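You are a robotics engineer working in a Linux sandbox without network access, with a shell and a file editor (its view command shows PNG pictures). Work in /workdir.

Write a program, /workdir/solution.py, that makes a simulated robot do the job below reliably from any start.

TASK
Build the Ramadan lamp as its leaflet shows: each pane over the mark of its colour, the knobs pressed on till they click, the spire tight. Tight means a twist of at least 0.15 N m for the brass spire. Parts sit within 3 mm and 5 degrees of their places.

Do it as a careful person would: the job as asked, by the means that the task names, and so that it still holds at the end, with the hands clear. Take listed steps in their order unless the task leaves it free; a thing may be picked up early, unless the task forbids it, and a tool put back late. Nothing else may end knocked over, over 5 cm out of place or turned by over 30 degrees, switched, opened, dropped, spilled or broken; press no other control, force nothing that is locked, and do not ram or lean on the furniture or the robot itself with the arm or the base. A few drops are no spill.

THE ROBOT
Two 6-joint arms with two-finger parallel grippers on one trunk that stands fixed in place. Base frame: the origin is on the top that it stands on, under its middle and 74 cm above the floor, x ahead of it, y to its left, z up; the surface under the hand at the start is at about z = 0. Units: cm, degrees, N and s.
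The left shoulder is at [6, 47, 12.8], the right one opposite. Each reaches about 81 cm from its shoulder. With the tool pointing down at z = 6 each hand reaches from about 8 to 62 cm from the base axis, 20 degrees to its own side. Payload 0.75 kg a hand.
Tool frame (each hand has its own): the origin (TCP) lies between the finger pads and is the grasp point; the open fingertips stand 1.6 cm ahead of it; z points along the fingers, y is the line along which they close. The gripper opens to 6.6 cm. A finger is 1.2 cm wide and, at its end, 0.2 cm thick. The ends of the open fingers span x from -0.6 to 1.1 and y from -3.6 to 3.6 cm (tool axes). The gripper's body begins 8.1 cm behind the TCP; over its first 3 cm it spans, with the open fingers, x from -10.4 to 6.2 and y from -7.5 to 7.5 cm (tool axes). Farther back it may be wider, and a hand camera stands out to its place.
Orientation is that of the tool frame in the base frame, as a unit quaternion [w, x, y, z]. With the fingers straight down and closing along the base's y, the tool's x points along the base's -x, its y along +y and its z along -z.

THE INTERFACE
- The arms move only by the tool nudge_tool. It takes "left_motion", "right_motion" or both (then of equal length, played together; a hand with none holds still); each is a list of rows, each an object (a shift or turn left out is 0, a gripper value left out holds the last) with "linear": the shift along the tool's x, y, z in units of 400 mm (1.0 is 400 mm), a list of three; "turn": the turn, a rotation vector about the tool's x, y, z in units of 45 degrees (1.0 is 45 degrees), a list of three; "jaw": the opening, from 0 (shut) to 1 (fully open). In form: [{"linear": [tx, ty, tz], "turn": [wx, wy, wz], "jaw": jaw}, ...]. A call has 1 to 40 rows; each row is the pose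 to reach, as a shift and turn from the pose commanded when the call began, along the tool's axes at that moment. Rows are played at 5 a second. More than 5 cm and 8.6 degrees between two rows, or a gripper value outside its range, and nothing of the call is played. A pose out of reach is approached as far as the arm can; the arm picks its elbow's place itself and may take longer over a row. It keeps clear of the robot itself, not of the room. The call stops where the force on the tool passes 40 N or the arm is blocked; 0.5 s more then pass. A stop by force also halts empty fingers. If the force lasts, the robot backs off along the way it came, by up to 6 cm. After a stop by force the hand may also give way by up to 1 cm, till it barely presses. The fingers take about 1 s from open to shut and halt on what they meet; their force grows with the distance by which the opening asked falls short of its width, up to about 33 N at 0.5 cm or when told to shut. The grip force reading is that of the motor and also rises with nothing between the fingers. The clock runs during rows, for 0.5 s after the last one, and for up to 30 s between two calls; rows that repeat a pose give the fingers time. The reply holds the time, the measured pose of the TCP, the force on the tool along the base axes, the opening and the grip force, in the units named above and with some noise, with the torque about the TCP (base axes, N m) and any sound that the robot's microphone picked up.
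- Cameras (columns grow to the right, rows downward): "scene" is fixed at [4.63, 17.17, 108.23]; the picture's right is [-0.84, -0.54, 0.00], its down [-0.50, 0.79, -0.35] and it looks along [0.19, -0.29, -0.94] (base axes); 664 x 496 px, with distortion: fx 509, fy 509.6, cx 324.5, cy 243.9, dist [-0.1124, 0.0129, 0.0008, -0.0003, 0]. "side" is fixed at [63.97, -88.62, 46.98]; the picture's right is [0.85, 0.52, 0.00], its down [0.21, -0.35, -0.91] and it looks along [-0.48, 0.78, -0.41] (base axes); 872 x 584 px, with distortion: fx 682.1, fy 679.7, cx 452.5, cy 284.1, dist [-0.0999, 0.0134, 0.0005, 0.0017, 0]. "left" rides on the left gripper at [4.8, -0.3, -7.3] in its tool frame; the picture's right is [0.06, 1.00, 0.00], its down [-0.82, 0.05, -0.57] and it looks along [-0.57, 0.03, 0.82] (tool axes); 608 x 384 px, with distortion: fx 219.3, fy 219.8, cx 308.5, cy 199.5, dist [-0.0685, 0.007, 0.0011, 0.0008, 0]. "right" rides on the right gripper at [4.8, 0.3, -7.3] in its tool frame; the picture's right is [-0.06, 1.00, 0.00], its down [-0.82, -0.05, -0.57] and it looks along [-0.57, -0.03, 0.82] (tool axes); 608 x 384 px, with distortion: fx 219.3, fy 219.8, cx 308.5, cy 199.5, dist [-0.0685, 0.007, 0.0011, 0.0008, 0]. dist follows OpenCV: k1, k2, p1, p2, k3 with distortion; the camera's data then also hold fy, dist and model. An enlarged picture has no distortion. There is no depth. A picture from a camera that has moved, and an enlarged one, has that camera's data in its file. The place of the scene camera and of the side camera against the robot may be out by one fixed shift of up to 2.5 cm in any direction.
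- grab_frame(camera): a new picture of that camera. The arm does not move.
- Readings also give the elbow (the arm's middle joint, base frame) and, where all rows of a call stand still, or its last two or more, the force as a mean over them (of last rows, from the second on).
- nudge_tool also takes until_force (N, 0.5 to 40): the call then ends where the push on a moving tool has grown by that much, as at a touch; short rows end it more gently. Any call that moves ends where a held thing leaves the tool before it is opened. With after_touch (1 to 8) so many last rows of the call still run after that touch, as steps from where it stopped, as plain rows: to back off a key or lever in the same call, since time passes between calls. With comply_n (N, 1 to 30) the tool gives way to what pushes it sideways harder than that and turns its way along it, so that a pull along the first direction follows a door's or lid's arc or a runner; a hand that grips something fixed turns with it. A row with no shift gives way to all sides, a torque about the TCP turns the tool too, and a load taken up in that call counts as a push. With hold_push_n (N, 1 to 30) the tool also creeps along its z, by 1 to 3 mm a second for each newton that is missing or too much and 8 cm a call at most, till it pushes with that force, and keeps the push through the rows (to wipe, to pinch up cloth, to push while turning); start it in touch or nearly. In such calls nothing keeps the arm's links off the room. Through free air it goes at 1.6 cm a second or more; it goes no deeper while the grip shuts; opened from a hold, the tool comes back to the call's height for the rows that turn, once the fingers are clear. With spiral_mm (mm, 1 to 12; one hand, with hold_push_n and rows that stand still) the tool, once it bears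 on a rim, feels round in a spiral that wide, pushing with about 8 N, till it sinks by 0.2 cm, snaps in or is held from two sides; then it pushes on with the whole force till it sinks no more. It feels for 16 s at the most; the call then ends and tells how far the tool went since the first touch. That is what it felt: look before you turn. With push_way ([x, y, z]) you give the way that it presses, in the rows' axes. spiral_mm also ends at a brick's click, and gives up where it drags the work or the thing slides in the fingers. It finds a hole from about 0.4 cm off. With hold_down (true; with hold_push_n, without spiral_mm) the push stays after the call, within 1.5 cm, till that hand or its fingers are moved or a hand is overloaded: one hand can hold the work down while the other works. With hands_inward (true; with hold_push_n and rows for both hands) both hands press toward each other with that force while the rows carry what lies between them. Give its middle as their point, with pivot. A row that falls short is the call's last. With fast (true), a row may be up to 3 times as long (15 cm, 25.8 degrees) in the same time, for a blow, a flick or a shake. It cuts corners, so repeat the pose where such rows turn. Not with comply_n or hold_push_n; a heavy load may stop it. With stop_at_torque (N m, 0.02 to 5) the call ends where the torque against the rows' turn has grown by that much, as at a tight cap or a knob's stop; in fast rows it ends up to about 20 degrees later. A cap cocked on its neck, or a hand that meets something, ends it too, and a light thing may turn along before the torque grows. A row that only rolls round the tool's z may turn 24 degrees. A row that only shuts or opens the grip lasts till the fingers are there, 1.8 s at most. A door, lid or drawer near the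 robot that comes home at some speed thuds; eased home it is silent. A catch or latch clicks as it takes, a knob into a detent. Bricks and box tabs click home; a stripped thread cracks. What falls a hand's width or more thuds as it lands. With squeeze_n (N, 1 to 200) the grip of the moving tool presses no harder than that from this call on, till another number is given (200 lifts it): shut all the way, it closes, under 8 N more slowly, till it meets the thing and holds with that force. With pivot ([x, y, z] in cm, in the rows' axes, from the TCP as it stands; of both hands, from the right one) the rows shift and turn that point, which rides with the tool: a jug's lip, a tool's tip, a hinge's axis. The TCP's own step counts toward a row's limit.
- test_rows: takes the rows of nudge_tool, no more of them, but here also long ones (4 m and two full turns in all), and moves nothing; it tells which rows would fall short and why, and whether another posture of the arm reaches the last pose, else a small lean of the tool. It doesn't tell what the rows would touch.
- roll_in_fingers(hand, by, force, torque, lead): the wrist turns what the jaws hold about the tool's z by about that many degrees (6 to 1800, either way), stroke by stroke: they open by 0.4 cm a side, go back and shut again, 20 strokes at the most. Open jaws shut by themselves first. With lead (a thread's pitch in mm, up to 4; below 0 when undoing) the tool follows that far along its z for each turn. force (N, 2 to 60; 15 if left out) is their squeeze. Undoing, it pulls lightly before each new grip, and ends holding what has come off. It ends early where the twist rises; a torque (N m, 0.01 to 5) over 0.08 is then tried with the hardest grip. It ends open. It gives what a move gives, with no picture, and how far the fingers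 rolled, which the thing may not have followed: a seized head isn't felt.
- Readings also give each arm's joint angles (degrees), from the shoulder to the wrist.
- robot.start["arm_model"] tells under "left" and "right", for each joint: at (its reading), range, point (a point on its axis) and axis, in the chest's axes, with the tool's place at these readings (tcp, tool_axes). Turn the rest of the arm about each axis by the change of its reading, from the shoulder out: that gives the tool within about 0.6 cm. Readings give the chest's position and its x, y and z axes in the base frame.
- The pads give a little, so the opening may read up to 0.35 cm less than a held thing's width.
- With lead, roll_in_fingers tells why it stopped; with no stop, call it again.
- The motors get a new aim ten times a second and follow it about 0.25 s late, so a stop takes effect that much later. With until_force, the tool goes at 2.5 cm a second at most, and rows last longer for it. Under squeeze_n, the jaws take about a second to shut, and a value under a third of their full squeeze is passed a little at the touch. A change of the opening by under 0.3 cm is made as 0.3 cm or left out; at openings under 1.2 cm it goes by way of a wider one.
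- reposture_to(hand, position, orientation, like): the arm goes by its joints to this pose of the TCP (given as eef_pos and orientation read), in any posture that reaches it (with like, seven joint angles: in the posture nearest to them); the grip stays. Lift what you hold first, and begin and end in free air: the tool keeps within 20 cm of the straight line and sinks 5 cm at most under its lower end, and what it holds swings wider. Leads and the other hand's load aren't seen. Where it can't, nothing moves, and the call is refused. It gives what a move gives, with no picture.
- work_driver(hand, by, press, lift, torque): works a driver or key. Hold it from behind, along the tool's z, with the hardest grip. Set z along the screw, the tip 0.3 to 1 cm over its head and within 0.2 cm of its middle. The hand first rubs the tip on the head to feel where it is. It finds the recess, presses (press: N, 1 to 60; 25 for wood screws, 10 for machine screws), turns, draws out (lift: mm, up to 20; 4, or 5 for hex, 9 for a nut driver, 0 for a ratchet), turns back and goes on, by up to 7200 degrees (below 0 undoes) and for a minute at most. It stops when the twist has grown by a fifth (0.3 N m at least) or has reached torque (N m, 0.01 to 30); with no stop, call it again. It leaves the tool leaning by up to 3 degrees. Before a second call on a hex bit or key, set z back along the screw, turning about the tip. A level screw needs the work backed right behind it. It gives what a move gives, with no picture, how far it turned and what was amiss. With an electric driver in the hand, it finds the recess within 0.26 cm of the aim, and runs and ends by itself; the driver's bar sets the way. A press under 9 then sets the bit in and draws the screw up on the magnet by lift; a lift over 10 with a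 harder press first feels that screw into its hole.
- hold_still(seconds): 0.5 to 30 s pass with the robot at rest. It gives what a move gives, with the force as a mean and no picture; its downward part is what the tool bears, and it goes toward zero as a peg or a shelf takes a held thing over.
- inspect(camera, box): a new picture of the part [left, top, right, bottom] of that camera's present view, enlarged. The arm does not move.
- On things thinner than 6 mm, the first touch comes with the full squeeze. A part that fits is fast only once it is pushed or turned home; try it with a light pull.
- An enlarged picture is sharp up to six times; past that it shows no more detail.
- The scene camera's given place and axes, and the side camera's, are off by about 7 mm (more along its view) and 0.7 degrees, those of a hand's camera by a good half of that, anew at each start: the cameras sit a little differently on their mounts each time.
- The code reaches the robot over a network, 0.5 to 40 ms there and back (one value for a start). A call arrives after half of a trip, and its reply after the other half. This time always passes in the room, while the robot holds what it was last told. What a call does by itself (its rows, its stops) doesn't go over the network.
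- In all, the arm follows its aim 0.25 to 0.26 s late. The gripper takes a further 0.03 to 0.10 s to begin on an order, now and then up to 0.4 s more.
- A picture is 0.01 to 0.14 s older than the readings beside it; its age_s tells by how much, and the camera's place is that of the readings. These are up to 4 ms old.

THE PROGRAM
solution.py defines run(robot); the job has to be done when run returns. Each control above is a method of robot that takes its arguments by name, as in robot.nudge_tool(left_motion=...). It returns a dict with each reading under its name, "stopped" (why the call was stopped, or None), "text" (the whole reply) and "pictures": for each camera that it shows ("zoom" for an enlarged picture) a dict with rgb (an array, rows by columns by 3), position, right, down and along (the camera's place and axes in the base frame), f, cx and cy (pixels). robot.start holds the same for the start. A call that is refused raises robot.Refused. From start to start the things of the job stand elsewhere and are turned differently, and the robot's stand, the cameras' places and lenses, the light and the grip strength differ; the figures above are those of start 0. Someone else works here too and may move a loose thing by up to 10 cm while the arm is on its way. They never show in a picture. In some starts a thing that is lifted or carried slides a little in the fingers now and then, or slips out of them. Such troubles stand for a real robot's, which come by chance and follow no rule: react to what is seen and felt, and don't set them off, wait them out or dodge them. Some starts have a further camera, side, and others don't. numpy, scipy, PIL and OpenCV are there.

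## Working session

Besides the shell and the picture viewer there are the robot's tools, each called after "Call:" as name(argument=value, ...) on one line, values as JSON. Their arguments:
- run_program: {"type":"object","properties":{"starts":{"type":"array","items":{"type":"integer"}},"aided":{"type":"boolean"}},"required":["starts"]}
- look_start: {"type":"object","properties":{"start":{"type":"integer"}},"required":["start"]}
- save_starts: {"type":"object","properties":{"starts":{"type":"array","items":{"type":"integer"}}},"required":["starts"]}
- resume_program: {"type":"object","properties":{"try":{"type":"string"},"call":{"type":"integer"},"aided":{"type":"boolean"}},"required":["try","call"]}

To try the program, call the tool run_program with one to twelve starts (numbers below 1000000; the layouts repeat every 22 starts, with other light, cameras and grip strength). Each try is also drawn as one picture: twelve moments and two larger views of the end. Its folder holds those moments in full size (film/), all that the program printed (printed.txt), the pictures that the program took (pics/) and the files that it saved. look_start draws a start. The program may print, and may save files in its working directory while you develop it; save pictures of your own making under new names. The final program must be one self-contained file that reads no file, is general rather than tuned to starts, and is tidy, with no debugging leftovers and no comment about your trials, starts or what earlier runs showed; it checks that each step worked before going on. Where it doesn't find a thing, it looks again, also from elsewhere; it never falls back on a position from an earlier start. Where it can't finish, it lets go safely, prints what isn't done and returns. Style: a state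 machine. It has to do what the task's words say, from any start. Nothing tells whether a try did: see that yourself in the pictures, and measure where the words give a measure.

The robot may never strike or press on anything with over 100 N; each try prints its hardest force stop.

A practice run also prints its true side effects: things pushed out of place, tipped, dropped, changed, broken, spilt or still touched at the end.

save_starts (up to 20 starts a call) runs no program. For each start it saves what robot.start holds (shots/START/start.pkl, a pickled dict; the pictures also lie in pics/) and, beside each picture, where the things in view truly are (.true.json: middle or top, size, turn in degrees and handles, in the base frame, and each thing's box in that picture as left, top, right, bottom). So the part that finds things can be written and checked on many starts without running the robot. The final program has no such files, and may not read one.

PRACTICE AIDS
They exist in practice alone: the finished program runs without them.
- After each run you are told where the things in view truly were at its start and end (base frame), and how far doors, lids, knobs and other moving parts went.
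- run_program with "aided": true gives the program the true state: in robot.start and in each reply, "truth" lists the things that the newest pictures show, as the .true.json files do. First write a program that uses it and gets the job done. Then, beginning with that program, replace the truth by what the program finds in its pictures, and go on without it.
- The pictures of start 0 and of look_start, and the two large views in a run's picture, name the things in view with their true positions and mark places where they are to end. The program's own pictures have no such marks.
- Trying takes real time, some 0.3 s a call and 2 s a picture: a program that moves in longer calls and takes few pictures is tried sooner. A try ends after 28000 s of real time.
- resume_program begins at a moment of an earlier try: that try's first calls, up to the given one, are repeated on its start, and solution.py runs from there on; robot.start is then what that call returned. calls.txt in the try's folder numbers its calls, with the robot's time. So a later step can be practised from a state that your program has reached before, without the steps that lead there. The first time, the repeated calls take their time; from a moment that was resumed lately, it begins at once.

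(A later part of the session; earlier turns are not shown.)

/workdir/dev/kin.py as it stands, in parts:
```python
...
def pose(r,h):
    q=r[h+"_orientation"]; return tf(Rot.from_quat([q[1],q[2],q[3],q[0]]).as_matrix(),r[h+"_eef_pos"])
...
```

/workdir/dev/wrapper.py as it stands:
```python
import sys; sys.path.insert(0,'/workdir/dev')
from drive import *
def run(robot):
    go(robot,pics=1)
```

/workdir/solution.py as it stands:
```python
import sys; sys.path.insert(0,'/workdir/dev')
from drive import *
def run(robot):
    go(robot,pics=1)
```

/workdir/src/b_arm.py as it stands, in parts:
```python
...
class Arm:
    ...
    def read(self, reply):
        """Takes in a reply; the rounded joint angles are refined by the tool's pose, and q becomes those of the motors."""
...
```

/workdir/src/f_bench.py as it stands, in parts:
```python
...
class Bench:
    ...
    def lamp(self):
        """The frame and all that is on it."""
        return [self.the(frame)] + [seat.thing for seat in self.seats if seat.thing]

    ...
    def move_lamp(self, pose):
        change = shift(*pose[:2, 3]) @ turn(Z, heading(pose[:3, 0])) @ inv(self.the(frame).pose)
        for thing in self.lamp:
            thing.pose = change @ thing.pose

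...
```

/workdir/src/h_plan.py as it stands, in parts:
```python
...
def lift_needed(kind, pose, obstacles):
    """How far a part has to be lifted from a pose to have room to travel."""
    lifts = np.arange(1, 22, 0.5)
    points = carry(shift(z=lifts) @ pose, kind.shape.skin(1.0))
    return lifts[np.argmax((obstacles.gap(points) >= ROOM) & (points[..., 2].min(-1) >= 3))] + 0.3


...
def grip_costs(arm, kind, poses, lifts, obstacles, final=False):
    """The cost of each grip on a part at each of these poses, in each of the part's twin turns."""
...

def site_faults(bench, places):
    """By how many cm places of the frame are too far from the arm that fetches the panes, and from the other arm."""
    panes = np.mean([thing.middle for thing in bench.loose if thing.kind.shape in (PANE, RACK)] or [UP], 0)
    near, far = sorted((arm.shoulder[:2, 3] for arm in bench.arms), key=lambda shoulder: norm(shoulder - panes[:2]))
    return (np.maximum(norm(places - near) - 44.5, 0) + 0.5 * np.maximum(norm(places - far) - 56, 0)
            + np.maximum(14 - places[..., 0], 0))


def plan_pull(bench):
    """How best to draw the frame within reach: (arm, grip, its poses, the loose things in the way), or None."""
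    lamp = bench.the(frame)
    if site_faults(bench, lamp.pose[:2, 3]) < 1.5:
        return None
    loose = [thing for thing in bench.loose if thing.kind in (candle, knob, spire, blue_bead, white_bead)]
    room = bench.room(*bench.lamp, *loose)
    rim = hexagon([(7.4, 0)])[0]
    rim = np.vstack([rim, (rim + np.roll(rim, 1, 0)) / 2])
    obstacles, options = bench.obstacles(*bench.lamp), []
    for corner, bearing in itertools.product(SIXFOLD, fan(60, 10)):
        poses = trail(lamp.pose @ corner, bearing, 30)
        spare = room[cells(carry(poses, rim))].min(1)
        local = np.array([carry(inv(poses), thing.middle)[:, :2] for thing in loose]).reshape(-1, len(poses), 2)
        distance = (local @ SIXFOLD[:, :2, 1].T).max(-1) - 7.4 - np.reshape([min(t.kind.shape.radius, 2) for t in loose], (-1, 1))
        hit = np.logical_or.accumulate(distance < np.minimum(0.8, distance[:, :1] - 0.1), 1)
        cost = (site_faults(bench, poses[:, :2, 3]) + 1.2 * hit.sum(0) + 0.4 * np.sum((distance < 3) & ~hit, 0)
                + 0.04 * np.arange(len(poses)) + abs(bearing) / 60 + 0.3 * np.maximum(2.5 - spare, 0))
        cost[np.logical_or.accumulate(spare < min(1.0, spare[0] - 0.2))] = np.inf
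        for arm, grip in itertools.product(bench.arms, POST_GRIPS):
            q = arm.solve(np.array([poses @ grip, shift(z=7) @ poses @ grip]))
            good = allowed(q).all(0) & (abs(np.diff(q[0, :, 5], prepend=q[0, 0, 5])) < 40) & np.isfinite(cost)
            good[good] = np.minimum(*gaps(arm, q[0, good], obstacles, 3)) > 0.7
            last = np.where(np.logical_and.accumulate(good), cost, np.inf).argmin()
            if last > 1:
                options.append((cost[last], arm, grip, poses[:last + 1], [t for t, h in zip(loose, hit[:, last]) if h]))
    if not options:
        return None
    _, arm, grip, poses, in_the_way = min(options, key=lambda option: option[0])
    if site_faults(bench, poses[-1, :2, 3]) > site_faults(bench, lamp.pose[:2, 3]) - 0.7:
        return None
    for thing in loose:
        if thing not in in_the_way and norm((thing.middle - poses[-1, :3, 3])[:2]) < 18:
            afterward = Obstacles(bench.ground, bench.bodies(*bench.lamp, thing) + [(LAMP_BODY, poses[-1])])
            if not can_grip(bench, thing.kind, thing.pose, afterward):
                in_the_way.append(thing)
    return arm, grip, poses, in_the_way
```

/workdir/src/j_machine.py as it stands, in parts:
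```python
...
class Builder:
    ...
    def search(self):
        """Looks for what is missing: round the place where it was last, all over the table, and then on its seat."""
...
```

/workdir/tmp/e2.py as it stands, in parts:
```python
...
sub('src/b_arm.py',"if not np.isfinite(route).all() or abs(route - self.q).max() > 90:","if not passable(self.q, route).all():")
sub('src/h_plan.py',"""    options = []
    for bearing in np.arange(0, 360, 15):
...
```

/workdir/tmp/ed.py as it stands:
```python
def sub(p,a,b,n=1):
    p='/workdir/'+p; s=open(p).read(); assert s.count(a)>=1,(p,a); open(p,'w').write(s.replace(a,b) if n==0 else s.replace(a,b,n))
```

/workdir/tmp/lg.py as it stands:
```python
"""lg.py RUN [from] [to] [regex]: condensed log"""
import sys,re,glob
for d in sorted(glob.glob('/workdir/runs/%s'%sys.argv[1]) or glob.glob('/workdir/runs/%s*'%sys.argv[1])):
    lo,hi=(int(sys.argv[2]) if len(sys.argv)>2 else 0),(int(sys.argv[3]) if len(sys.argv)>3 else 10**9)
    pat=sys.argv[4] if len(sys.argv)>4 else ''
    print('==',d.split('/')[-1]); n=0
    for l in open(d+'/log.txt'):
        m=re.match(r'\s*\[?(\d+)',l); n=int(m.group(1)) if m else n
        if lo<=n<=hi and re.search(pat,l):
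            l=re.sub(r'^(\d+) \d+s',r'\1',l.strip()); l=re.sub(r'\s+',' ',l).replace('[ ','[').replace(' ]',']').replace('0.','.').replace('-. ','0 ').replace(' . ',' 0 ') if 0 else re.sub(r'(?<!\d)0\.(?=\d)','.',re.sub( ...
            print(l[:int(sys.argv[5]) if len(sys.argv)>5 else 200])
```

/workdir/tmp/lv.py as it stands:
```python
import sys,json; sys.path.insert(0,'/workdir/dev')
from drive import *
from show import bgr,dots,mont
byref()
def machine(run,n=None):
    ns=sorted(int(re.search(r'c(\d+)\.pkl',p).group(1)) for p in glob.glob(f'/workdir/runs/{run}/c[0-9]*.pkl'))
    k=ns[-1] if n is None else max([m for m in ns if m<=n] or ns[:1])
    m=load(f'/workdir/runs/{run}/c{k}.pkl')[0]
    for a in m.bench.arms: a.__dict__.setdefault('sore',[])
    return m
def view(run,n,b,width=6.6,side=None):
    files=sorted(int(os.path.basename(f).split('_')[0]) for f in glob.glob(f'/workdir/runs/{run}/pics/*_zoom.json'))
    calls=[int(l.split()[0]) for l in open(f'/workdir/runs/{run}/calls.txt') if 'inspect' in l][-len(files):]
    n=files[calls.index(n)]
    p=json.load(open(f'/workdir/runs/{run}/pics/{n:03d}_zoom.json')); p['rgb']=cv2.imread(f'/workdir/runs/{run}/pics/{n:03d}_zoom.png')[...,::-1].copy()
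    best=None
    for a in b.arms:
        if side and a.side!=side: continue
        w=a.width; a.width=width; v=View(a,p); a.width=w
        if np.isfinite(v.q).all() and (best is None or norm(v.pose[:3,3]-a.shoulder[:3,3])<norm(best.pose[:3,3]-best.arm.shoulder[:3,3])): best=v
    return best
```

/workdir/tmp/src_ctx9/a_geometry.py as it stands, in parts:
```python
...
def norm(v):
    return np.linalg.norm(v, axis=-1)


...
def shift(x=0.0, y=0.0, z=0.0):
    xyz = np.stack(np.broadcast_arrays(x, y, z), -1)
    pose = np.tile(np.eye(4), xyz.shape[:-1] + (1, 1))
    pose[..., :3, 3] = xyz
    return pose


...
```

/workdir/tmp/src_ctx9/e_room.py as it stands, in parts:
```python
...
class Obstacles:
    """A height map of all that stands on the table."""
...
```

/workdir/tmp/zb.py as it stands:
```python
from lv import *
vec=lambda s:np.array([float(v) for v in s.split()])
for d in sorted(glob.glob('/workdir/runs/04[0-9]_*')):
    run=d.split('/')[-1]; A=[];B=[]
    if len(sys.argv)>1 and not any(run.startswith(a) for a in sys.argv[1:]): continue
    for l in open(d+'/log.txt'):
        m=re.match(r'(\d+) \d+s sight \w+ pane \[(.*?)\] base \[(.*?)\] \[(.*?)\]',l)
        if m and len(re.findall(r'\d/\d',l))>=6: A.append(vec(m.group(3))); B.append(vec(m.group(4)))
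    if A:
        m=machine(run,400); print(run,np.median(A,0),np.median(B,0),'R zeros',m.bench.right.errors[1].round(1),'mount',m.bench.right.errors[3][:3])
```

```bash
cd /workdir/tmp; cat > e3.py <<'EOF'
from ed import sub
sub('src/h_plan.py','''def site_faults(bench, places):
    """By how many cm places of the frame are too far from the arm that fetches the panes, and from the other arm."""
    panes = np.mean([thing.middle for thing in bench.loose if thing.kind.shape in (PANE, RACK)] or [UP], 0)
    near, far = sorted((arm.shoulder[:2, 3] for arm in bench.arms), key=lambda shoulder: norm(shoulder - panes[:2]))
    return (np.maximum(norm(places - near) - 44.5, 0) + 0.5 * np.maximum(norm(places - far) - 56, 0)
            + np.maximum(14 - places[..., 0], 0))
''','''def by_panes(bench):
    """The two arms, first the one that fetches the panes."""
    panes = np.mean([thing.middle for thing in bench.loose if thing.kind.shape in (PANE, RACK)] or [UP], 0)
    return sorted(bench.arms, key=lambda arm: norm(arm.shoulder[:3, 3] - panes))


def site_faults(bench, poses):
    """By how many cm the frame is too far from the two arms at these poses, or too near to the mast."""
    places = poses[..., :2, 3]
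    near, far = (norm(places - arm.shoulder[:2, 3]) for arm in by_panes(bench))
    return (np.maximum(near - 44, 0) + 0.4 * np.maximum(far - 56, 0)
            + np.maximum(17.5 - norm(places), 0) + np.maximum(14 - places[..., 0], 0))


def pane_trouble(bench, pose):
    """The cost of the grip at the most awkward seat for a pane, with the frame at a pose."""
    places, obstacles = pose @ SIXFOLD @ shift(0, PANE_PLANE, DECK), Obstacles(bench.ground, [(FRAME, pose)])
    lifts = [lift_needed(red_pane, place, obstacles) for place in places]
    return min(grip_costs(by_panes(bench)[0], red_pane, places, lifts, obstacles, True).min((1, 2)).max(), 5)
''')
sub('src/h_plan.py','''    if site_faults(bench, lamp.pose[:2, 3]) < 1.5:
''','''    faults = site_faults(bench, lamp.pose) + pane_trouble(bench, lamp.pose)
    if faults < 2:
''')
sub('src/h_plan.py','site_faults(bench, poses[:, :2, 3]) + 1.2','site_faults(bench, poses) + 1.2')
sub('src/h_plan.py','''    _, arm, grip, poses, in_the_way = min(options, key=lambda option: option[0])
    if site_faults(bench, poses[-1, :2, 3]) > site_faults(bench, lamp.pose[:2, 3]) - 0.7:
''','''    options = sorted(options, key=lambda option: option[0])[:16]
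    _, arm, grip, poses, in_the_way = min(options, key=lambda option: option[0] + pane_trouble(bench, option[3][-1]))
    if site_faults(bench, poses[-1]) + pane_trouble(bench, poses[-1]) > faults - 0.7:
''')
EOF
python e3.py; cat > pu.py <<'EOF'
from lv import *
for d in sorted(glob.glob('/workdir/runs/04[0-2]_*'),key=lambda d:int(d.split('start')[1])):
    run=d.split('/')[-1]
    if len(sys.argv)>1 and run not in sys.argv[1:]: continue
    b=machine(run,0).bench
    for a in b.arms: a.errors[0]=0
    t0=time.time(); s=run+' %s'%b.the(frame).pose[:2,3].round(1)
    for k in range(3):
        p=plan_pull(b)
        if not p: break
        a,g,poses,way=p; b.things=[t for t in b.things if t not in way]
        b.move_lamp(poses[-1]@inv(poses[0])@b.the(frame).pose); s+=' -%s%d/%d-> %s'%(a.side[0],len(poses)-1,len(way),poses[-1,:2,3].round(1))
    P=b.the(frame).pose; print(s,'faults %.1f pane %.1f %.0fs'%(site_faults(b,P),pane_trouble(b,P),time.time()-t0),flush=True)
EOF
timeout 560 python pu.py | sed 's/  */ /g'
```

```text
040_start1 [32.1 -1.3] -l16/4-> [17.4 4.8] faults 0.0 pane 0.2 2s
040_start3 [19.7 6.8] faults 0.0 pane 0.2 0s
040_start4 [16.8 -1.3] -l7/1-> [16.7 5.7] faults 0.0 pane 0.2 2s
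040_start5 [27. 10.] -l2/0-> [26.1 8.2] faults 1.1 pane 0.2 2s
041_start6 [30.4 -3. ] -l16/2-> [19.2 7. ] faults 0.0 pane 0.2 2s
040_start7 [31.1 8.4] -l8/0-> [24.1 6.8] faults 0.4 pane 0.2 1s
041_start7 [31.1 8.3] -l8/0-> [24.1 6.7] faults 0.4 pane 0.2 1s
041_start8 [33.7 -1.1] -l15/2-> [20.4 5.9] faults 0.0 pane 0.2 2s
040_start9 [32.8 0.6] -l13/1-> [21.3 6.7] faults 0.0 pane 0.2 1s
040_start10 [29.7 12.5] -l14/0-> [16.5 8. ] faults 0.0 pane 0.2 1sTraceback (most recent call last):
  File "/workdir/tmp/pu.py", line 7, in <module>
    t0=time.time(); s=run+' %s'%b.the(frame).pose[:2,3].round(1)
                                ~~~~~^^^^^^^
  File "/workdir/src/f_bench.py", line 68, in the
    return next(thing for thing in self.things if thing.kind is kind)
StopIteration
```

```bash
cd /workdir/tmp; python - <<'EOF'
s=open('pu.py').read()
s=s.replace("    b=machine(run,0).bench\n","    b=machine(run,int(re.search(r'(\\d+) \\d+s stock',open(d+'/log.txt').read()).group(1))).bench\n").replace("if len(sys.argv)>1 and run not in sys.argv[1:]: continue","if int(d.split('start')[1])<11: continue")
open('pu.py','w').write(s)
EOF
timeout 560 python pu.py | sed 's/  */ /g'
```

```text
040_start11 [28.2 5.7] -l4/0-> [24.8 7.8] faults 0.8 pane 0.4 3s
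042_start12 [29.7 12.4] -l14/1-> [16.9 6.9] faults 0.0 pane 0.2 2s
042_start13 [33.1 13.1] -l13/0-> [22.8 6.9] faults 0.2 pane 0.3 2s
042_start14 [ 34. -10.7] -r20/3-> [17.2 -0. ] -l5/0-> [17.2 5. ] faults 0.0 pane 0.2 3s
042_start15 [15.3 -1.3] -l7/0-> [16.9 5.5] faults 0.0 pane 0.2 2s
042_start16 [34.1 5.3] -l13/1-> [21.3 6.9] faults 0.0 pane 0.2 1s
042_start17 [31.4 12.1] -l4/0-> [28.5 9.3] faults 1.8 pane 0.3 3s
042_start18 [23.4 9.2] faults 1.1 pane 0.2 0s
042_start19 [21.4 5. ] faults 0.7 pane 0.5 0s
041_start22 [29.8 0.2] -l11/1-> [23. 6.9] faults 0.2 pane 0.2 2s
041_start23 [32.2 -1.2] -l16/4-> [17.5 4.8] faults 0.0 pane 0.2 1s
041_start24 [ 38.5 -11.5] -r24/2-> [19.9 2.7] -l3/0-> [20. 5.7] faults 0.0 pane 0.2 3s
041_start25 [19.7 6.8] faults 0.0 pane 0.2 0s
041_start26 [16.8 -1.2] -l7/1-> [16.6 5.8] faults 0.0 pane 0.2 2s
```

```bash
cd /workdir/tmp; cp ../dev/wrapper.py ../solution.py; cat > sl.py <<'EOF'
import glob,re,sys
for d in sorted(glob.glob('/workdir/runs/0[3-9][0-9]_*')):
    if d.split('/')[-1][:3]<(sys.argv[1] if len(sys.argv)>1 else '039'): continue
    try: L=open(d+'/log.txt').read().split('\n')
    except: continue
    last=None; out=[]
    for l in L:
        if 'state fetch' in l or 'state regrip' in l: last=None
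        m=re.search(r'\[(\d+)\] T held (.*) off \[(.*?)\]',l)
        if m:
            v=[float(x) for x in m.group(3).split()]
            if last: out.append('%s %s %.2f'%(m.group(1),m.group(2).split()[-1],sum((a-b)**2 for a,b in zip(v,last))**.5))
            last=v
        if 'left the tool' in l and 'SETBACK' in l: out.append('DROP@'+l.split()[0])
    if out: print(d.split('/')[-1],'; '.join(out)[:260])
EOF
python sl.py
```

```text
039_start0 653 pane 0.46; DROP@1102; DROP@2039
039_start2 596 pane 0.35; 606 pane 0.19; DROP@2441
039_start4 507 pane 0.47; 553 pane 0.47
039_start5 900 pane 0.44
039_start7 206 candle 0.23; 526 pane 0.34; 957 pane 0.58; DROP@1708; DROP@1737; DROP@1738; 1941 knob 0.28; 1948 knob 0.18; 1955 knob 0.36; 1963 knob 0.31; 1970 knob 0.48; 1978 knob 0.21; 2037 knob 0.58
039_start8 DROP@1618; DROP@1626
040_start1 DROP@345
040_start10 184 candle 0.33; 196 candle 0.17; 200 candle 0.25; 691 pane 0.65; 2013 bead 1.93; 2013 bead 1.90; 2014 bead 1.90; 2014 bead 1.90; 2015 bead 1.90; 2015 bead 1.90; 2016 bead 1.90; 2016 bead 1.90
040_start3 1160 pane 0.24; 2307 bead 2.02; 2307 bead 2.00; 2308 bead 2.00; 2308 bead 2.00; 2309 bead 2.00; 2309 bead 2.00; 2310 bead 2.00; 2310 bead 2.00
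040_start7 511 pane 0.44; 1470 knob 0.49
040_start9 DROP@1793
041_start22 DROP@1001
041_start23 1122 pane 0.25; 2062 bead 2.05; 2062 bead 1.90; 2063 bead 1.90; 2063 bead 1.90; 2064 bead 1.90; 2064 bead 1.90; 2065 bead 1.90; 2065 bead 1.90; DROP@2420
041_start24 762 pane 0.12; 1859 bead 2.04; 1859 bead 1.90; 1860 bead 1.90; 1860 bead 1.90; 1861 bead 1.90; 1861 bead 1.90; 1862 bead 1.90; 1862 bead 1.90
041_start25 DROP@2774
041_start26 2006 bead 2.02; 2006 bead 1.90; 2007 bead 1.90; 2007 bead 1.90; 2008 bead 1.90; 2008 bead 1.90; 2009 bead 1.90; 2009 bead 1.90; DROP@2358
041_start6 1747 bead 2.06; 1747 bead 1.90; 1748 bead 1.90; 1748 bead 1.90; 1749 bead 1.90; 1749 bead 1.90; 1750 bead 1.90; 1750 bead 1.90
041_start7 DROP@2340; DROP@2392; DROP@2489; DROP@2638
041_start8 DROP@2257
042_start15 DROP@1195
042_start16 627 pane 0.64; 1138 pane 1.16; 1859 knob 0.62
042_start17 1919 bead 1.87; 1919 bead 1.90; 1920 bead 1.90; 1920 bead 1.90; 1921 bead 1.90; 1921 bead 1.90; 1922 bead 1.90; 1922 bead 1.90
042_start19 161 candle 0.22; 182 candle 1.10; 286 pane 0.43; DROP@914; DROP@1064
```

Call:
run_program(starts=[14,18,19,16,20,21,35,39], aided=true)

```text
start 14: the program ran to its end; ended at 2502 s after 2280 calls; force stops 0; side effects: none; picture: runs/044_start14/film.png
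truly, at the start (base frame, cm): six-sided frame middle [33.9, -10.5, 7.3], turned -99.0 degrees; battery candle middle [20.5, 26.7, 4.3], turned -96.0 degrees; red pane middle [36.4, 25.2, 5.7], turned -3.0 degrees; green pane middle [35.8, 12.6, 5.7], turned -3.0 degrees; red pane middle [36.2, 21.0, 5.7], turned -3.0 degrees; green pane middle [35.6, 8.4, 5.7], turned -3.0 degrees; red pane middle [36.0, 16.8, 5.7], turned -3.0 degrees; green pane middle [35.4, 4.2, 5.7], turned -3.0 degrees; six-sided collar middle [43.1, -31.2, 1.7], turned -93.0 degrees; brass dome middle [44.6, -50.2, 5.9], turned 176.0 degrees; large blue bead middle [47.0, 8.0, 1.1], turned 134.0 degrees; small white bead middle [26.1, 5.2, 0.8], turned 46.0 degrees; corner knob middle [49.3, -9.2, 0.6], turned -124.0 degrees; corner knob middle [49.0, 0.1, 0.6], turned 147.0 degrees; corner knob middle [14.0, -16.3, 0.6], turned -16.0 degrees; corner knob middle [20.0, -10.7, 0.6], turned 97.0 degrees
truly, at the end (base frame, cm): six-sided frame middle [15.2, 8.0, 7.3], turned -77.0 degrees; battery candle middle [15.2, 8.0, 7.9], turned -68.0 degrees; red pane middle [9.8, 6.7, 8.1], turned -77.0 degrees; green pane middle [11.4, 12.0, 8.1], turned -137.0 degrees; red pane middle [19.0, 3.8, 8.1], turned -137.0 degrees; green pane middle [20.7, 9.2, 8.1], turned -77.0 degrees; red pane middle [16.9, 13.3, 8.1], turned -17.0 degrees; green pane middle [13.6, 2.6, 8.1], turned -17.0 degrees; six-sided collar middle [15.2, 8.0, 13.2], turned -78.0 degrees; brass dome middle [15.2, 8.0, 18.9], turned -79.0 degrees; large blue bead middle [15.2, 8.0, 21.3], turned 101.0 degrees; small white bead middle [15.2, 8.0, 23.2], turned 57.0 degrees; corner knob middle [16.7, 1.7, 14.9], turned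 0.0 degrees; corner knob middle [10.5, 3.6, 14.9], turned 0.0 degrees; corner knob middle [13.8, 14.3, 14.9], turned -165.0 degrees; corner knob middle [9.0, 9.9, 14.9], turned -173.0 degrees
The lamp is built.

start 18: the program ran to its end; ended at 1733 s after 1511 calls; force stops 0; side effects: none; picture: runs/044_start18/film.png
truly, at the start (base frame, cm): six-sided frame middle [23.3, 9.3, 7.3], turned -89.0 degrees; battery candle middle [0.0, 16.8, 4.3], turned 50.0 degrees; red pane middle [23.3, 41.9, 5.7], turned 25.0 degrees; green pane middle [28.7, 30.5, 5.7], turned 25.0 degrees; red pane middle [25.1, 38.1, 5.7], turned 25.0 degrees; green pane middle [30.5, 26.7, 5.7], turned 25.0 degrees; red pane middle [26.9, 34.3, 5.7], turned 25.0 degrees; green pane middle [32.3, 22.9, 5.7], turned 25.0 degrees; six-sided collar middle [32.6, -12.5, 1.7], turned -90.0 degrees; brass dome middle [27.8, -28.4, 5.9], turned 86.0 degrees; large blue bead middle [11.9, 35.7, 1.1], turned 101.0 degrees; small white bead middle [8.4, 17.9, 0.8], turned 24.0 degrees; corner knob middle [12.0, 0.7, 0.6], turned 36.0 degrees; corner knob middle [3.6, -6.6, 0.6], turned 156.0 degrees; corner knob middle [12.0, 7.5, 0.6], turned -70.0 degrees; corner knob middle [22.3, -9.5, 0.6], turned 158.0 degrees
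truly, at the end (base frame, cm): six-sided frame middle [23.3, 9.3, 7.3], turned -89.0 degrees; battery candle middle [23.3, 9.3, 7.9], turned 100.0 degrees; red pane middle [26.0, 14.2, 8.1], turned -29.0 degrees; green pane middle [28.9, 9.4, 8.1], turned -89.0 degrees; red pane middle [26.2, 4.5, 8.1], turned -149.0 degrees; green pane middle [20.5, 14.1, 8.1], turned -149.0 degrees; red pane middle [17.7, 9.2, 8.1], turned -90.0 degrees; green pane middle [20.5, 4.4, 8.1], turned -29.0 degrees; six-sided collar middle [23.3, 9.3, 13.2], turned -89.0 degrees; brass dome middle [27.8, -28.4, 5.9], turned 86.0 degrees; large blue bead middle [11.9, 35.7, 1.1], turned 101.0 degrees; small white bead middle [8.7, 17.9, 0.8], turned 25.0 degrees; corner knob middle [23.2, 15.8, 14.9], turned 124.0 degrees; corner knob middle [3.6, -6.6, 0.6], turned 156.0 degrees; corner knob middle [23.4, 2.8, 14.9], turned 36.0 degrees; corner knob middle [28.9, 6.1, 14.9], turned -39.0 degrees
Not done: knob, dome, blue bead, white bead, spire (the right arm was stopped: out of reach).

start 19: the program ran to its end; ended at 2520 s after 2293 calls; force stops 0; side effects: none; picture: runs/044_start19/film.png
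truly, at the start (base frame, cm): six-sided frame middle [20.5, 5.2, 7.3], turned -31.0 degrees; battery candle middle [35.9, 10.9, 4.3], turned -32.0 degrees; red pane middle [23.7, 43.5, 5.7], turned 7.0 degrees; green pane middle [25.2, 31.0, 5.7], turned 7.0 degrees; red pane middle [24.2, 39.4, 5.7], turned 7.0 degrees; green pane middle [25.7, 26.9, 5.7], turned 7.0 degrees; red pane middle [24.7, 35.2, 5.7], turned 7.0 degrees; green pane middle [26.2, 22.7, 5.7], turned 7.0 degrees; six-sided collar middle [31.5, -16.0, 1.7], turned -90.0 degrees; brass dome middle [38.6, -31.0, 5.9], turned 177.0 degrees; large blue bead middle [42.9, 25.2, 1.1], turned 56.0 degrees; small white bead middle [4.4, 19.5, 0.8], turned 76.0 degrees; corner knob middle [21.4, -9.4, 0.6], turned 136.0 degrees; corner knob middle [7.2, -31.4, 0.6], turned -112.0 degrees; corner knob middle [39.0, -1.6, 0.6], turned -65.0 degrees; corner knob middle [8.3, -10.4, 0.6], turned -152.0 degrees
truly, at the end (base frame, cm): six-sided frame middle [20.6, 5.2, 7.3], turned -31.0 degrees; battery candle middle [20.6, 5.2, 7.9], turned -2.0 degrees; red pane middle [26.2, 5.1, 8.1], turned -90.0 degrees; green pane middle [23.4, 10.1, 8.1], turned -30.0 degrees; red pane middle [17.6, 0.5, 8.1], turned -31.0 degrees; green pane middle [23.2, 0.3, 8.1], turned 29.0 degrees; red pane middle [17.8, 10.1, 8.1], turned -151.0 degrees; green pane middle [15.0, 5.4, 8.1], turned -90.0 degrees; six-sided collar middle [20.6, 5.2, 13.2], turned -92.0 degrees; brass dome middle [20.6, 5.2, 18.9], turned -153.0 degrees; large blue bead middle [20.6, 5.2, 21.3], turned 0.0 degrees; small white bead middle [20.5, 5.3, 23.2], turned 85.0 degrees; corner knob middle [26.2, 8.4, 14.9], turned -39.0 degrees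; corner knob middle [15.0, 8.6, 14.9], turned 133.0 degrees; corner knob middle [14.9, 2.1, 14.9], turned 3.0 degrees; corner knob middle [20.7, 11.7, 14.9], turned -129.0 degrees
The lamp is built.

start 16: the program ran to its end; ended at 2452 s after 2303 calls; force stops 0; side effects: none; picture: runs/044_start16/film.png
truly, at the start (base frame, cm): six-sided frame middle [33.7, 5.0, 7.3], turned -12.0 degrees; battery candle middle [48.5, 9.0, 4.3], turned -151.0 degrees; red pane middle [44.1, 44.1, 5.7], turned 4.0 degrees; green pane middle [45.0, 31.5, 5.7], turned 4.0 degrees; red pane middle [44.4, 39.9, 5.7], turned 4.0 degrees; green pane middle [45.2, 27.3, 5.7], turned 4.0 degrees; red pane middle [44.7, 35.7, 5.7], turned 4.0 degrees; green pane middle [45.5, 23.1, 5.7], turned 4.0 degrees; six-sided collar middle [40.4, -16.4, 1.7], turned -92.0 degrees; brass dome middle [58.0, -31.4, 5.9], turned 123.0 degrees; large blue bead middle [16.1, 2.9, 1.1], turned 151.0 degrees; small white bead middle [27.9, 26.1, 0.8], turned -155.0 degrees; corner knob middle [10.2, -8.8, 0.6], turned 116.0 degrees; corner knob middle [29.3, -14.2, 0.6], turned -126.0 degrees; corner knob middle [45.7, -27.6, 0.6], turned 25.0 degrees; corner knob middle [28.8, -10.2, 0.6], turned 29.0 degrees
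truly, at the end (base frame, cm): six-sided frame middle [21.8, 6.1, 7.3], turned -2.0 degrees; battery candle middle [21.8, 6.2, 7.9], turned -39.0 degrees; red pane middle [17.1, 9.1, 8.1], turned -122.0 degrees; green pane middle [16.8, 3.6, 8.1], turned -62.0 degrees; red pane middle [21.5, 0.5, 8.1], turned -2.0 degrees; green pane middle [26.5, 3.2, 8.1], turned -122.0 degrees; red pane middle [26.8, 8.7, 8.1], turned -62.0 degrees; green pane middle [22.0, 11.7, 8.1], turned -2.0 degrees; six-sided collar middle [21.8, 6.1, 13.2], turned -3.0 degrees; brass dome middle [21.8, 6.1, 18.9], turned 116.0 degrees; large blue bead middle [21.7, 6.1, 21.3], turned 164.0 degrees; small white bead middle [21.7, 6.1, 23.2], turned 170.0 degrees; corner knob middle [15.3, 6.4, 14.9], turned -88.0 degrees; corner knob middle [25.2, 11.6, 14.9], turned -32.0 degrees; corner knob middle [28.2, 5.9, 14.9], turned -58.0 degrees; corner knob middle [18.8, 11.9, 14.9], turned 78.0 degrees
The lamp is built.

start 20: the program ran to its end; ended at 3000 s after 2641 calls; force stops 0; side effects: none; picture: runs/044_start20/film.png
truly, at the start (base frame, cm): six-sided frame middle [44.2, -8.5, 7.3], turned -90.0 degrees; battery candle middle [46.1, 8.5, 4.3], turned -165.0 degrees; red pane middle [36.5, 26.9, 5.7], turned 1.0 degrees; green pane middle [36.8, 14.3, 5.7], turned 1.0 degrees; red pane middle [36.6, 22.7, 5.7], turned 1.0 degrees; green pane middle [36.9, 10.1, 5.7], turned 1.0 degrees; red pane middle [36.7, 18.5, 5.7], turned 1.0 degrees; green pane middle [37.0, 5.9, 5.7], turned 1.0 degrees; six-sided collar middle [43.3, -30.5, 1.7], turned -96.0 degrees; brass dome middle [53.3, -51.9, 5.9], turned 121.0 degrees; large blue bead middle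 [46.7, 19.8, 1.1], turned 135.0 degrees; small white bead middle [22.1, 6.5, 0.8], turned -139.0 degrees; corner knob middle [31.5, -12.7, 0.6], turned -56.0 degrees; corner knob middle [28.7, -27.3, 0.6], turned -143.0 degrees; corner knob middle [19.0, -9.3, 0.6], turned 10.0 degrees; corner knob middle [20.4, -33.9, 1.9], turned 70.0 degrees
truly, at the end (base frame, cm): six-sided frame middle [19.8, 5.9, 7.3], turned -113.0 degrees; battery candle middle [19.8, 5.9, 7.9], turned 154.0 degrees; red pane middle [20.5, 0.3, 8.1], turned -173.0 degrees; green pane middle [19.1, 11.5, 8.1], turned 6.0 degrees; red pane middle [24.2, 9.3, 8.1], turned -52.0 degrees; green pane middle [25.0, 3.8, 8.1], turned -113.0 degrees; red pane middle [14.6, 8.1, 8.1], turned -113.0 degrees; green pane middle [15.3, 2.5, 8.1], turned -53.0 degrees; six-sided collar middle [19.8, 5.9, 13.2], turned -113.0 degrees; brass dome middle [19.8, 5.9, 18.9], turned -175.0 degrees; large blue bead middle [19.7, 6.0, 21.3], turned 127.0 degrees; small white bead middle [19.7, 6.0, 23.2], turned -142.0 degrees; corner knob middle [13.4, 5.1, 14.9], turned -36.0 degrees; corner knob middle [22.3, 11.9, 14.9], turned -39.0 degrees; corner knob middle [15.9, 11.1, 14.9], turned -156.0 degrees; corner knob middle [26.2, 6.7, 14.9], turned -69.0 degrees
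The lamp is built.

start 21: the program ran to its end; ended at 2513 s after 2251 calls; force stops 1, the hardest at 40 N; side effects: none; picture: runs/044_start21/film.png
truly, at the start (base frame, cm): six-sided frame middle [15.1, 3.0, 7.3], turned 92.0 degrees; battery candle middle [36.9, 16.3, 4.3], turned -55.0 degrees; red pane middle [27.1, 38.2, 5.7], turned -8.0 degrees; green pane middle [25.2, 25.7, 5.7], turned -8.0 degrees; red pane middle [26.5, 34.0, 5.7], turned -8.0 degrees; green pane middle [24.6, 21.5, 5.7], turned -8.0 degrees; red pane middle [25.8, 29.8, 5.7], turned -8.0 degrees; green pane middle [24.0, 17.4, 5.7], turned -8.0 degrees; six-sided collar middle [27.8, -17.9, 1.7], turned -102.0 degrees; brass dome middle [25.9, -42.1, 5.9], turned -78.0 degrees; large blue bead middle [33.6, -1.2, 1.1], turned 64.0 degrees; small white bead middle [36.8, 39.9, 0.8], turned -68.0 degrees; corner knob middle [8.6, -9.9, 0.6], turned 176.0 degrees; corner knob middle [13.8, -29.8, 1.9], turned -106.0 degrees; corner knob middle [42.1, -29.4, 0.6], turned -19.0 degrees; corner knob middle [-0.5, -8.8, 0.6], turned 71.0 degrees
truly, at the end (base frame, cm): six-sided frame middle [15.7, 3.7, 7.3], turned 92.0 degrees; battery candle middle [15.7, 3.7, 7.9], turned -92.0 degrees; red pane middle [21.3, 3.9, 8.1], turned -88.0 degrees; green pane middle [10.1, 3.5, 8.1], turned -88.0 degrees; red pane middle [12.7, 8.4, 8.1], turned 32.0 degrees; green pane middle [18.5, -1.1, 8.1], turned 31.0 degrees; red pane middle [12.9, -1.2, 8.1], turned -29.0 degrees; green pane middle [18.4, 8.6, 8.1], turned -28.0 degrees; six-sided collar middle [15.7, 3.7, 13.2], turned -89.0 degrees; brass dome middle [15.7, 3.7, 18.9], turned -30.0 degrees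; large blue bead middle [15.7, 3.8, 21.3], turned 40.0 degrees; small white bead middle [15.7, 3.8, 23.2], turned -128.0 degrees; corner knob middle [21.3, 0.6, 14.9], turned -14.0 degrees; corner knob middle [15.8, -2.7, 14.9], turned 6.0 degrees; corner knob middle [21.2, 7.1, 14.9], turned -11.0 degrees; corner knob middle [10.0, 6.8, 14.9], turned 17.0 degrees
The lamp is built.

start 35: the program ran to its end; ended at 2307 s after 2054 calls; force stops 0; side effects: none; picture: runs/044_start35/film.png
truly, at the start (base frame, cm): six-sided frame middle [33.2, 13.4, 7.3], turned -5.0 degrees; battery candle middle [14.3, 0.4, 4.3], turned -82.0 degrees; red pane middle [36.7, 49.0, 5.7], turned -4.0 degrees; green pane middle [35.9, 36.4, 5.7], turned -4.0 degrees; red pane middle [36.5, 44.8, 5.7], turned -4.0 degrees; green pane middle [35.6, 32.2, 5.7], turned -4.0 degrees; red pane middle [36.2, 40.6, 5.7], turned -4.0 degrees; green pane middle [35.3, 28.0, 5.7], turned -4.0 degrees; six-sided collar middle [42.2, -9.4, 1.7], turned -87.0 degrees; brass dome middle [44.1, -37.0, 5.9], turned -115.0 degrees; large blue bead middle [44.3, 56.8, 1.1], turned 135.0 degrees; small white bead middle [19.7, 55.0, 0.8], turned 28.0 degrees; corner knob middle [10.1, -31.3, 0.6], turned 128.0 degrees; corner knob middle [14.9, -19.4, 0.6], turned 158.0 degrees; corner knob middle [30.6, -5.9, 0.6], turned 158.0 degrees; corner knob middle [32.5, -24.5, 0.6], turned -24.0 degrees
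truly, at the end (base frame, cm): six-sided frame middle [22.3, 7.0, 7.3], turned -36.0 degrees; battery candle middle [22.3, 7.0, 7.9], turned -58.0 degrees; red pane middle [20.0, 12.1, 8.1], turned -156.0 degrees; green pane middle [16.8, 7.6, 8.1], turned -96.0 degrees; red pane middle [27.9, 6.5, 8.1], turned -95.0 degrees; green pane middle [25.7, 11.5, 8.1], turned -35.0 degrees; red pane middle [19.0, 2.5, 8.1], turned -36.0 degrees; green pane middle [24.5, 1.9, 8.1], turned 24.0 degrees; six-sided collar middle [22.3, 7.0, 13.2], turned 23.0 degrees; brass dome middle [22.3, 7.0, 18.9], turned -38.0 degrees; large blue bead middle [22.3, 7.1, 21.3], turned 51.0 degrees; small white bead middle [22.3, 7.0, 23.2], turned 21.0 degrees; corner knob middle [17.1, 10.8, 14.9], turned 179.0 degrees; corner knob middle [21.6, 0.6, 14.9], turned -72.0 degrees; corner knob middle [23.0, 13.4, 14.9], turned 143.0 degrees; corner knob middle [27.6, 3.2, 14.9], turned -65.0 degrees
The lamp is built.

start 39: the program ran to its end; ended at 2319 s after 2106 calls; force stops 0; side effects: none; picture: runs/044_start39/film.png
truly, at the start (base frame, cm): six-sided frame middle [31.2, 11.9, 7.3], turned -77.0 degrees; battery candle middle [44.6, 14.4, 4.3], turned -13.0 degrees; red pane middle [34.3, 46.8, 5.7], turned 8.0 degrees; green pane middle [36.2, 34.3, 5.7], turned 8.0 degrees; red pane middle [34.9, 42.6, 5.7], turned 8.0 degrees; green pane middle [36.8, 30.2, 5.7], turned 8.0 degrees; red pane middle [35.6, 38.5, 5.7], turned 8.0 degrees; green pane middle [37.4, 26.0, 5.7], turned 8.0 degrees; six-sided collar middle [39.3, -9.5, 1.7], turned -107.0 degrees; brass dome middle [42.9, -31.2, 5.9], turned -94.0 degrees; large blue bead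 middle [45.5, 30.2, 1.1], turned -39.0 degrees; small white bead middle [46.5, 35.2, 0.8], turned -101.0 degrees; corner knob middle [26.5, -25.6, 1.9], turned -158.0 degrees; corner knob middle [23.7, -37.1, 0.6], turned -151.0 degrees; corner knob middle [10.4, -19.0, 0.6], turned 47.0 degrees; corner knob middle [47.1, 6.0, 0.6], turned -143.0 degrees
truly, at the end (base frame, cm): six-sided frame middle [29.1, 10.0, 7.3], turned -70.0 degrees; battery candle middle [29.1, 10.0, 7.9], turned -37.0 degrees; red pane middle [33.3, 6.4, 8.1], turned -130.0 degrees; green pane middle [28.0, 4.5, 8.1], turned -10.0 degrees; red pane middle [23.8, 8.0, 8.1], turned -70.0 degrees; green pane middle [24.8, 13.6, 8.1], turned -130.0 degrees; red pane middle [30.1, 15.4, 8.1], turned -10.0 degrees; green pane middle [34.3, 11.8, 8.1], turned -70.0 degrees; six-sided collar middle [29.1, 10.0, 13.2], turned -71.0 degrees; brass dome middle [29.1, 10.0, 18.9], turned -72.0 degrees; large blue bead middle [29.1, 10.0, 21.3], turned -156.0 degrees; small white bead middle [29.1, 10.0, 23.2], turned 157.0 degrees; corner knob middle [31.3, 3.9, 14.9], turned -68.0 degrees; corner knob middle [26.9, 16.1, 14.9], turned -112.0 degrees; corner knob middle [35.4, 8.8, 14.9], turned -53.0 degrees; corner knob middle [22.7, 11.1, 14.9], turned -144.0 degrees
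The lamp is built.
```

```bash
cd /workdir/tmp; python lg.py 044 0 9999 'SETBACK|END|stock|push ' 110 | uniq -c -f1 | sed 's/^ *1 //; s/^ *//' | head -90; python zb.py 044 | cut -c1-70; grep -h calibrated ../runs/044*/log.txt | sed 's/  */ /g; s/0\././g' | cut -c1-170
```

```text
== 044_start14
144 stock [-.95 .93 -.88 .87 -.68 .79] []
194 SETBACK the knob is not where it was
1535 SETBACK the knob is not home
1970 SETBACK no room for the hand to come in
END cpu 245 MB 374
== 044_start16
145 stock [-.88 .92 -.93 .93 -.85 .69] []
198 push right 12 [-.36 4.49 0.]
1434 SETBACK the knob is not home
1703 SETBACK the right arm was stopped: stopped in row 6 (right hand): the held thing left the tool; the comma
END cpu 243 MB 393
== 044_start18
145 stock [-.91 .88 -.91 .93 -.8 .92] []
19 1300 SETBACK the right arm was stopped: out of reach
END cpu 195 MB 388
== 044_start19
143 stock [.89 -.86 .91 -.92 .89 -.85] []
170 SETBACK the left arm was stopped: stopped in row 2 (left hand): the held thing left the tool; the commande
171 SETBACK the left arm was stopped: stopped in row 4 (left hand): the held thing left the tool; the commande
1166 SETBACK the right arm was stopped: out of reach
3 1246 SETBACK the knob is not home
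2 1507 SETBACK the right arm was stopped: out of reach
1654 SETBACK the dome is not where it was
1994 SETBACK the left arm was stopped: stopped in row 5 (left hand): the held thing left the tool; the command
END cpu 266 MB 389
== 044_start20
142 stock [-.96 .95 -.91 .8 0. .88] []
335 SETBACK the right arm was stopped: stopped in row 1 (right hand): the held thing left the tool; the comman
341 SETBACK the frame is not where it was
364 SETBACK the right arm was stopped: stopped in row 7 (right hand): the held thing left the tool; the comman
2 369 SETBACK the frame is not where it was
456 SETBACK the right arm was stopped: stopped in row 6 (right hand): the held thing left the tool; the comman
508 SETBACK the frame is not where it was
1637 SETBACK the knob is not home
1858 SETBACK the right arm was stopped: out of reach
1859 SETBACK no free way for the arm
END cpu 289 MB 352
== 044_start21
146 stock [.9 -.83 .92 -.93 .84 -.9] []
1448 SETBACK the right arm was stopped: stopped in row 1 (right hand): the force on the tool passed its limit 
2 1539 SETBACK the right arm was stopped: out of reach
2241 SETBACK the left arm was stopped: out of reach
END cpu 250 MB 362
== 044_start35
143 stock [-.9 .88 -.94 .95 -.87 .71] []
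946 SETBACK the fingers have not got the knob
2 1067 SETBACK the knob is not home
1380 SETBACK the knob is not where it was
END cpu 222 MB 359
== 044_start39
143 stock [.87 -.88 .94 -.95 .91 -.78] []
2 981 SETBACK the right arm was stopped: out of reach
1288 SETBACK no free way for the arm
END cpu 222 MB 389
044_start14 [-0.03  0.01 -0.01] [-0.01  0.01 -0.01] R zeros [ 0.3  0.2
044_start16 [ 0.   -0.01 -0.02] [ 0.04 -0.05  0.02] R zeros [-1.5 -0.2
044_start18 [0.04 0.   0.01] [-0.02  0.01 -0.02] R zeros [-0.1  0.1  0
044_start19 [-0.01  0.01 -0.01] [0.01 0.02 0.09] R zeros [-0.2  0.2 -0
044_start20 [ 0.   -0.02  0.01] [ 0.06  0.08 -0.04] R zeros [ 0.5 -0. 
044_start21 [-0.01  0.01 -0.01] [0.02 0.05 0.04] R zeros [-0.9 -0.7  0
044_start35 [-0.01  0.02 -0.01] [ 0.01 -0.01  0.01] R zeros [ 0.2  0.1
044_start39 [ 0.03 -0.01  0.  ] [-0.03  0.03  0.  ] R zeros [ 0.2 -0.2
144 238s calibrated [ 34.16 -1.58 . . . 2.56] [.01 . .03 .02 .03 .02 .01 .01 .01 .01 .01 .01 .02 .02 .02 .02 .02 .02 .01 .01 .02 .01 .01 .01]
145 240s calibrated [ 33.7 5.02 . . . -12.28] [.05 .03 .02 .03 .02 .06 .03 .02 .04 .03 .03 .01 .02 .02 .02 .02 .03 .03 .02 .02 .04 .01 .02]
145 244s calibrated [23.28 9.04 . . . 3.53] [.01 .02 .01 .02 .01 .03 .01 .02 .01 .01 .01 .01 .02 .03 .03 .01 .01 .02 .01 .02 .01 .02 .01 .02]
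143 237s calibrated [2.75 5.64 . . . 29.03] [.07 .06 .03 .03 .03 .04 .01 .02 .03 .02 .02 .02 .01 .01 .01 .01 .02 .02 .03 .03 .01 .01 .02]
142 239s calibrated [44.21 -8.68 . . . 3.11] [.06 .05 .02 .01 .03 .02 .04 .02 .01 .01 .02 .03 .02 .01 .02 .01 .02 .01 .01 .01 .02 .01 .01]
146 253s calibrated [15.05 3. . . . 31.72] [.01 .02 .01 .02 .03 .06 .07 .05 .01 .02 .07 .01 .01 .01 .01 .01 .01 .02 .01 .01 .01 .03 .01 .01]
143 229s calibrated [33.32 13.31 . . . -5.73] [.01 .01 .01 .01 .01 .01 .01 .01 .01 . .01 .01 .01 .01 .02 .02 . .01 . .01 .02 .01 .01 .02]
143 241s calibrated [ 31.32 11.69 . . . -16.66] [.02 .01 .01 .01 .01 .02 .01 .01 .01 .01 .01 .01 .02 .02 .01 .01 .02 .01 .01 .01 .02 .01 .01 .01]
```

```bash
cd /workdir/tmp; grep -h -i "out of reach" ../runs/044*/log.txt | grep -v SETBACK | sed 's/^ *\[[0-9]*\]//' | cut -c1-260 | sed 's/[0-9.]\+/N/g' | sort | uniq -c; python lg.py 044_start18 1280 1345 '' 200 | head -40
```

```text
      1  None left hand out of reach, approached as far as the arm can: row N (row N: the arm can't take that pose from this posture; short by N cm and N degrees)
      4  None right hand out of reach, approached as far as the arm can: row N (row N: the arm can't take that pose from this posture; short by N cm and N degrees)
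     27  None right hand out of reach, approached as far as the arm can: row N (row N: the arm would meet the robot's body; short by N cm and N degrees)
== 044_start18
1282 sight knob [.05 0. -.04 -.02 -3.76 .25] base [.01 -.07 .09] [.02 .09 -.08] .70/113 .82/155 .77/206 .79/315 .93/187 .94/216 .79/75 .80/182 .91/136 .91/175
1282 off [.06 .01 .13 .24 -3.07 -.01]
1282 state fasten
1283 press .79 [.1 -3. 6.5] 1.15
1284 press .76 [1.7 -.8 8.] 1.15
1285 press .77 [-.8 0. 13.6] 1.15
[1286] None heard: snap
1286 press .68 [2.8 -3.2 13.9] 1.15
1290 state check
1290 state tick_off
1290 state choose
1290 state fetch
[1294] T corner knob [23.2 15.8 14.9] 124.0 0
1294 locate knob .89 .74 [3.59 -6.78 .65] 90
1294 move right 30 60 seat
1299 locate knob .88 .79 [3.62 -6.81 .65] 90
[1300] None right hand out of reach, approached as far as the arm can: row 4 (row 4: the arm would meet the robot's body; short by .4 cm and .0 degrees)
1300 SETBACK the right arm was stopped: out of reach
1300 state recover
1300 state choose
1300 state fetch
1306 locate knob .89 .8 [1.47 -16.4 .64] 90
1306 move right 45 45 seat
1310 locate knob .82 .75 [1.43 -16.44 .64] 89
1319 at grip .03 [-.01 -.01 .03] [-3.4 -1.2 6.1]
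1320 width 1.18
1322 state deliver
1328 sight knob [-.16 -.09 .29 .1 -1.51 .15] base [-.02 -.08 .03] [0. 0. -0.] .79/128 .91/181 .86/254 .81/76 .87/185
1337 sight knob [-.29 -.12 .19 .25 -.64 .42] base [.02 -.01 .03] [.01 -.03 .12] .64/128 .82/154 .91/197 .88/270 .87/72 .86/179 .75/158 .86/539 .95/170 .95/199
1337 off [-0. -.26 1.74 -.11 .27 .2]
1344 over [-.1 -.05 .87] [-3.1 -5.5 -1.5]
```

```bash
cd /workdir/tmp; for a in "044_start19 1155 1170" "044_start19 1495 1530" "044_start20 1845 1862" "044_start21 1530 1560" "044_start21 2235 2245" "044_start39 970 1000"; do python lg.py $a 'state|SETB|move|locate|reach' 130 | head -9; done; cat ../dev/harness.py | head -60
```

```text
== 044_start19
1156 locate knob .87 .68 [7.37 -31.05 .64] 90
[1166] None right hand out of reach, approached as far as the arm can: row 1 (row 1: the arm would meet the robot's body; short by
1166 SETBACK the right arm was stopped: out of reach
1166 state recover
1167 state choose
1167 state fetch
== 044_start19
1495 locate knob .89 .66 [7.48 -31.05 .65] 90
1495 move right 30 30 [3.6 -22.84 .65]
1499 locate knob .86 .62 [7.39 -31.05 .64] 90
[1507] None right hand out of reach, approached as far as the arm can: row 1 (row 1: the arm would meet the robot's body; short by
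1507 SETBACK the right arm was stopped: out of reach
1507 state recover
1507 state choose
1507 state fetch
== 044_start20
1853 state fasten
[1858] None right hand out of reach, approached as far as the arm can: row 1 (row 1: the arm can't take that pose from this postur
1858 SETBACK the right arm was stopped: out of reach
1858 state recover
1858 state choose
1858 state check
1858 state tick_off
1858 state choose
== 044_start21
[1539] None right hand out of reach, approached as far as the arm can: row 1 (row 1: the arm would meet the robot's body; short by
1539 SETBACK the right arm was stopped: out of reach
1539 state recover
1539 state choose
1539 state fetch
1545 locate knob .86 .71 [-.5 -8.8 .65] 90
1545 move right 30 30 [34.6 8.76 .65]
1549 locate knob .8 .84 [-.46 -8.76 .65] 90
== 044_start21
[2241] None left hand out of reach, approached as far as the arm can: row 1 (row 1: the arm can't take that pose from this posture
2241 SETBACK the left arm was stopped: out of reach
2241 state recover
2241 state choose
2241 state check
== 044_start39
975 state fasten
[981] None right hand out of reach, approached as far as the arm can: row 1 (row 1: the arm can't take that pose from this posture
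981 SETBACK the right arm was stopped: out of reach
981 state recover
981 state choose
981 state check
981 state tick_off
981 state choose
import os; os.environ["OPENBLAS_NUM_THREADS"]="1"
import re,sys,pickle,time,copy,glob; sys.path.insert(0,'/workdir/src')
import numpy as np
np.set_printoptions(precision=2,suppress=True,linewidth=200)
class Proxy:
    """counts calls, logs truth; not pickled"""
    def __init__(s,robot): s._r=robot; s.start=robot.start; s.Refused=robot.Refused; s.n=0; s.truth=[]; s.t=0; s.on_truth=lambda t:0
    def __getattr__(s,name):
        if name.startswith('__'): raise AttributeError(name)
        f=getattr(s._r,name)
        def call(**k):
            s.n+=1; r=f(**k); s.t=r.get('time_s',s.t)
            if 'truth' in r: s.truth=r['truth']; name=='inspect' and s.on_truth(s.truth)
            t=r.get('text','')
            odd=[l for l in t.split('\n') if not re.match(r'(left_|right_|time_s|chest |stops so far|(left|right) joints allow)',l)]
            if name=='inspect': odd=[l for l in odd if 'heard' in l]
            if odd or r.get('stopped'): log('   [%d]'%s.n,r.get('stopped'),' / '.join(odd)[:400])
            return r
        return call
    def __reduce__(s): return (type(None),())
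def log(*a):
    with open('log.txt','a') as f: print(*a,file=f)
import gzip
def dump(name,obj):
    with gzip.open(name+'.pkl','wb',1) as f: pickle.dump(obj,f)
def load(p): return pickle.load(gzip.open(p) if open(p,'rb').read(2)==b'\x1f\x8b' else open(p,'rb'))
def revive(b,robot):
    for a in b.arms: a.robot=robot
def noter(robot,pics=True):
    """replacement for note(): logs words and writes overlay pictures"""
    import cv2
    from show import bgr,dots,mont
    def note(*a,view=None,bodies=(),sightings=None,moves=None):
        log('%d %ds'%(robot.n,robot.t),*a)
        if not pics: return
        if view is not None:
            im=bgr(view)
            for s,p in bodies: dots(im,view,s,p)
            cv2.imwrite('n%04d.jpg'%robot.n,im)
        if sightings:
            ims={}
            for s in sightings:
                p=s.pose
                dots(ims.setdefault(id(s.view),bgr(s.view)),s.view,s.shape,p,(255,0,255) if s.doubts[0]==0 else (255,255,0),s.others,sp=4)
            mont(list(ims.values()),'n%04d.jpg'%robot.n,len(ims),500)
            if pics>1: dump('s%04d'%robot.n,(sightings,moves))
    return note
import copyreg
def _kind(name):
    import e2_things
    return next(k for k in e2_things.KINDS if k.name==name)
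def _shape(name):
    import c_shapes
    return c_shapes.FINGERS[name] if name in (1,-1) else getattr(c_shapes,name)
def byref():
    import e2_things,c_shapes
    copyreg.pickle(e2_things.Kind,lambda k:(_kind,(k.name,)))
    names={id(v):k for k,v in vars(c_shapes).items() if isinstance(v,c_shapes.Shape)}; names.update({id(v):k for k,v in c_shapes.FINGERS.items()})
    copyreg.pickle(c_shapes.Shape,lambda s:(_shape,(names[id(s)],)))
```

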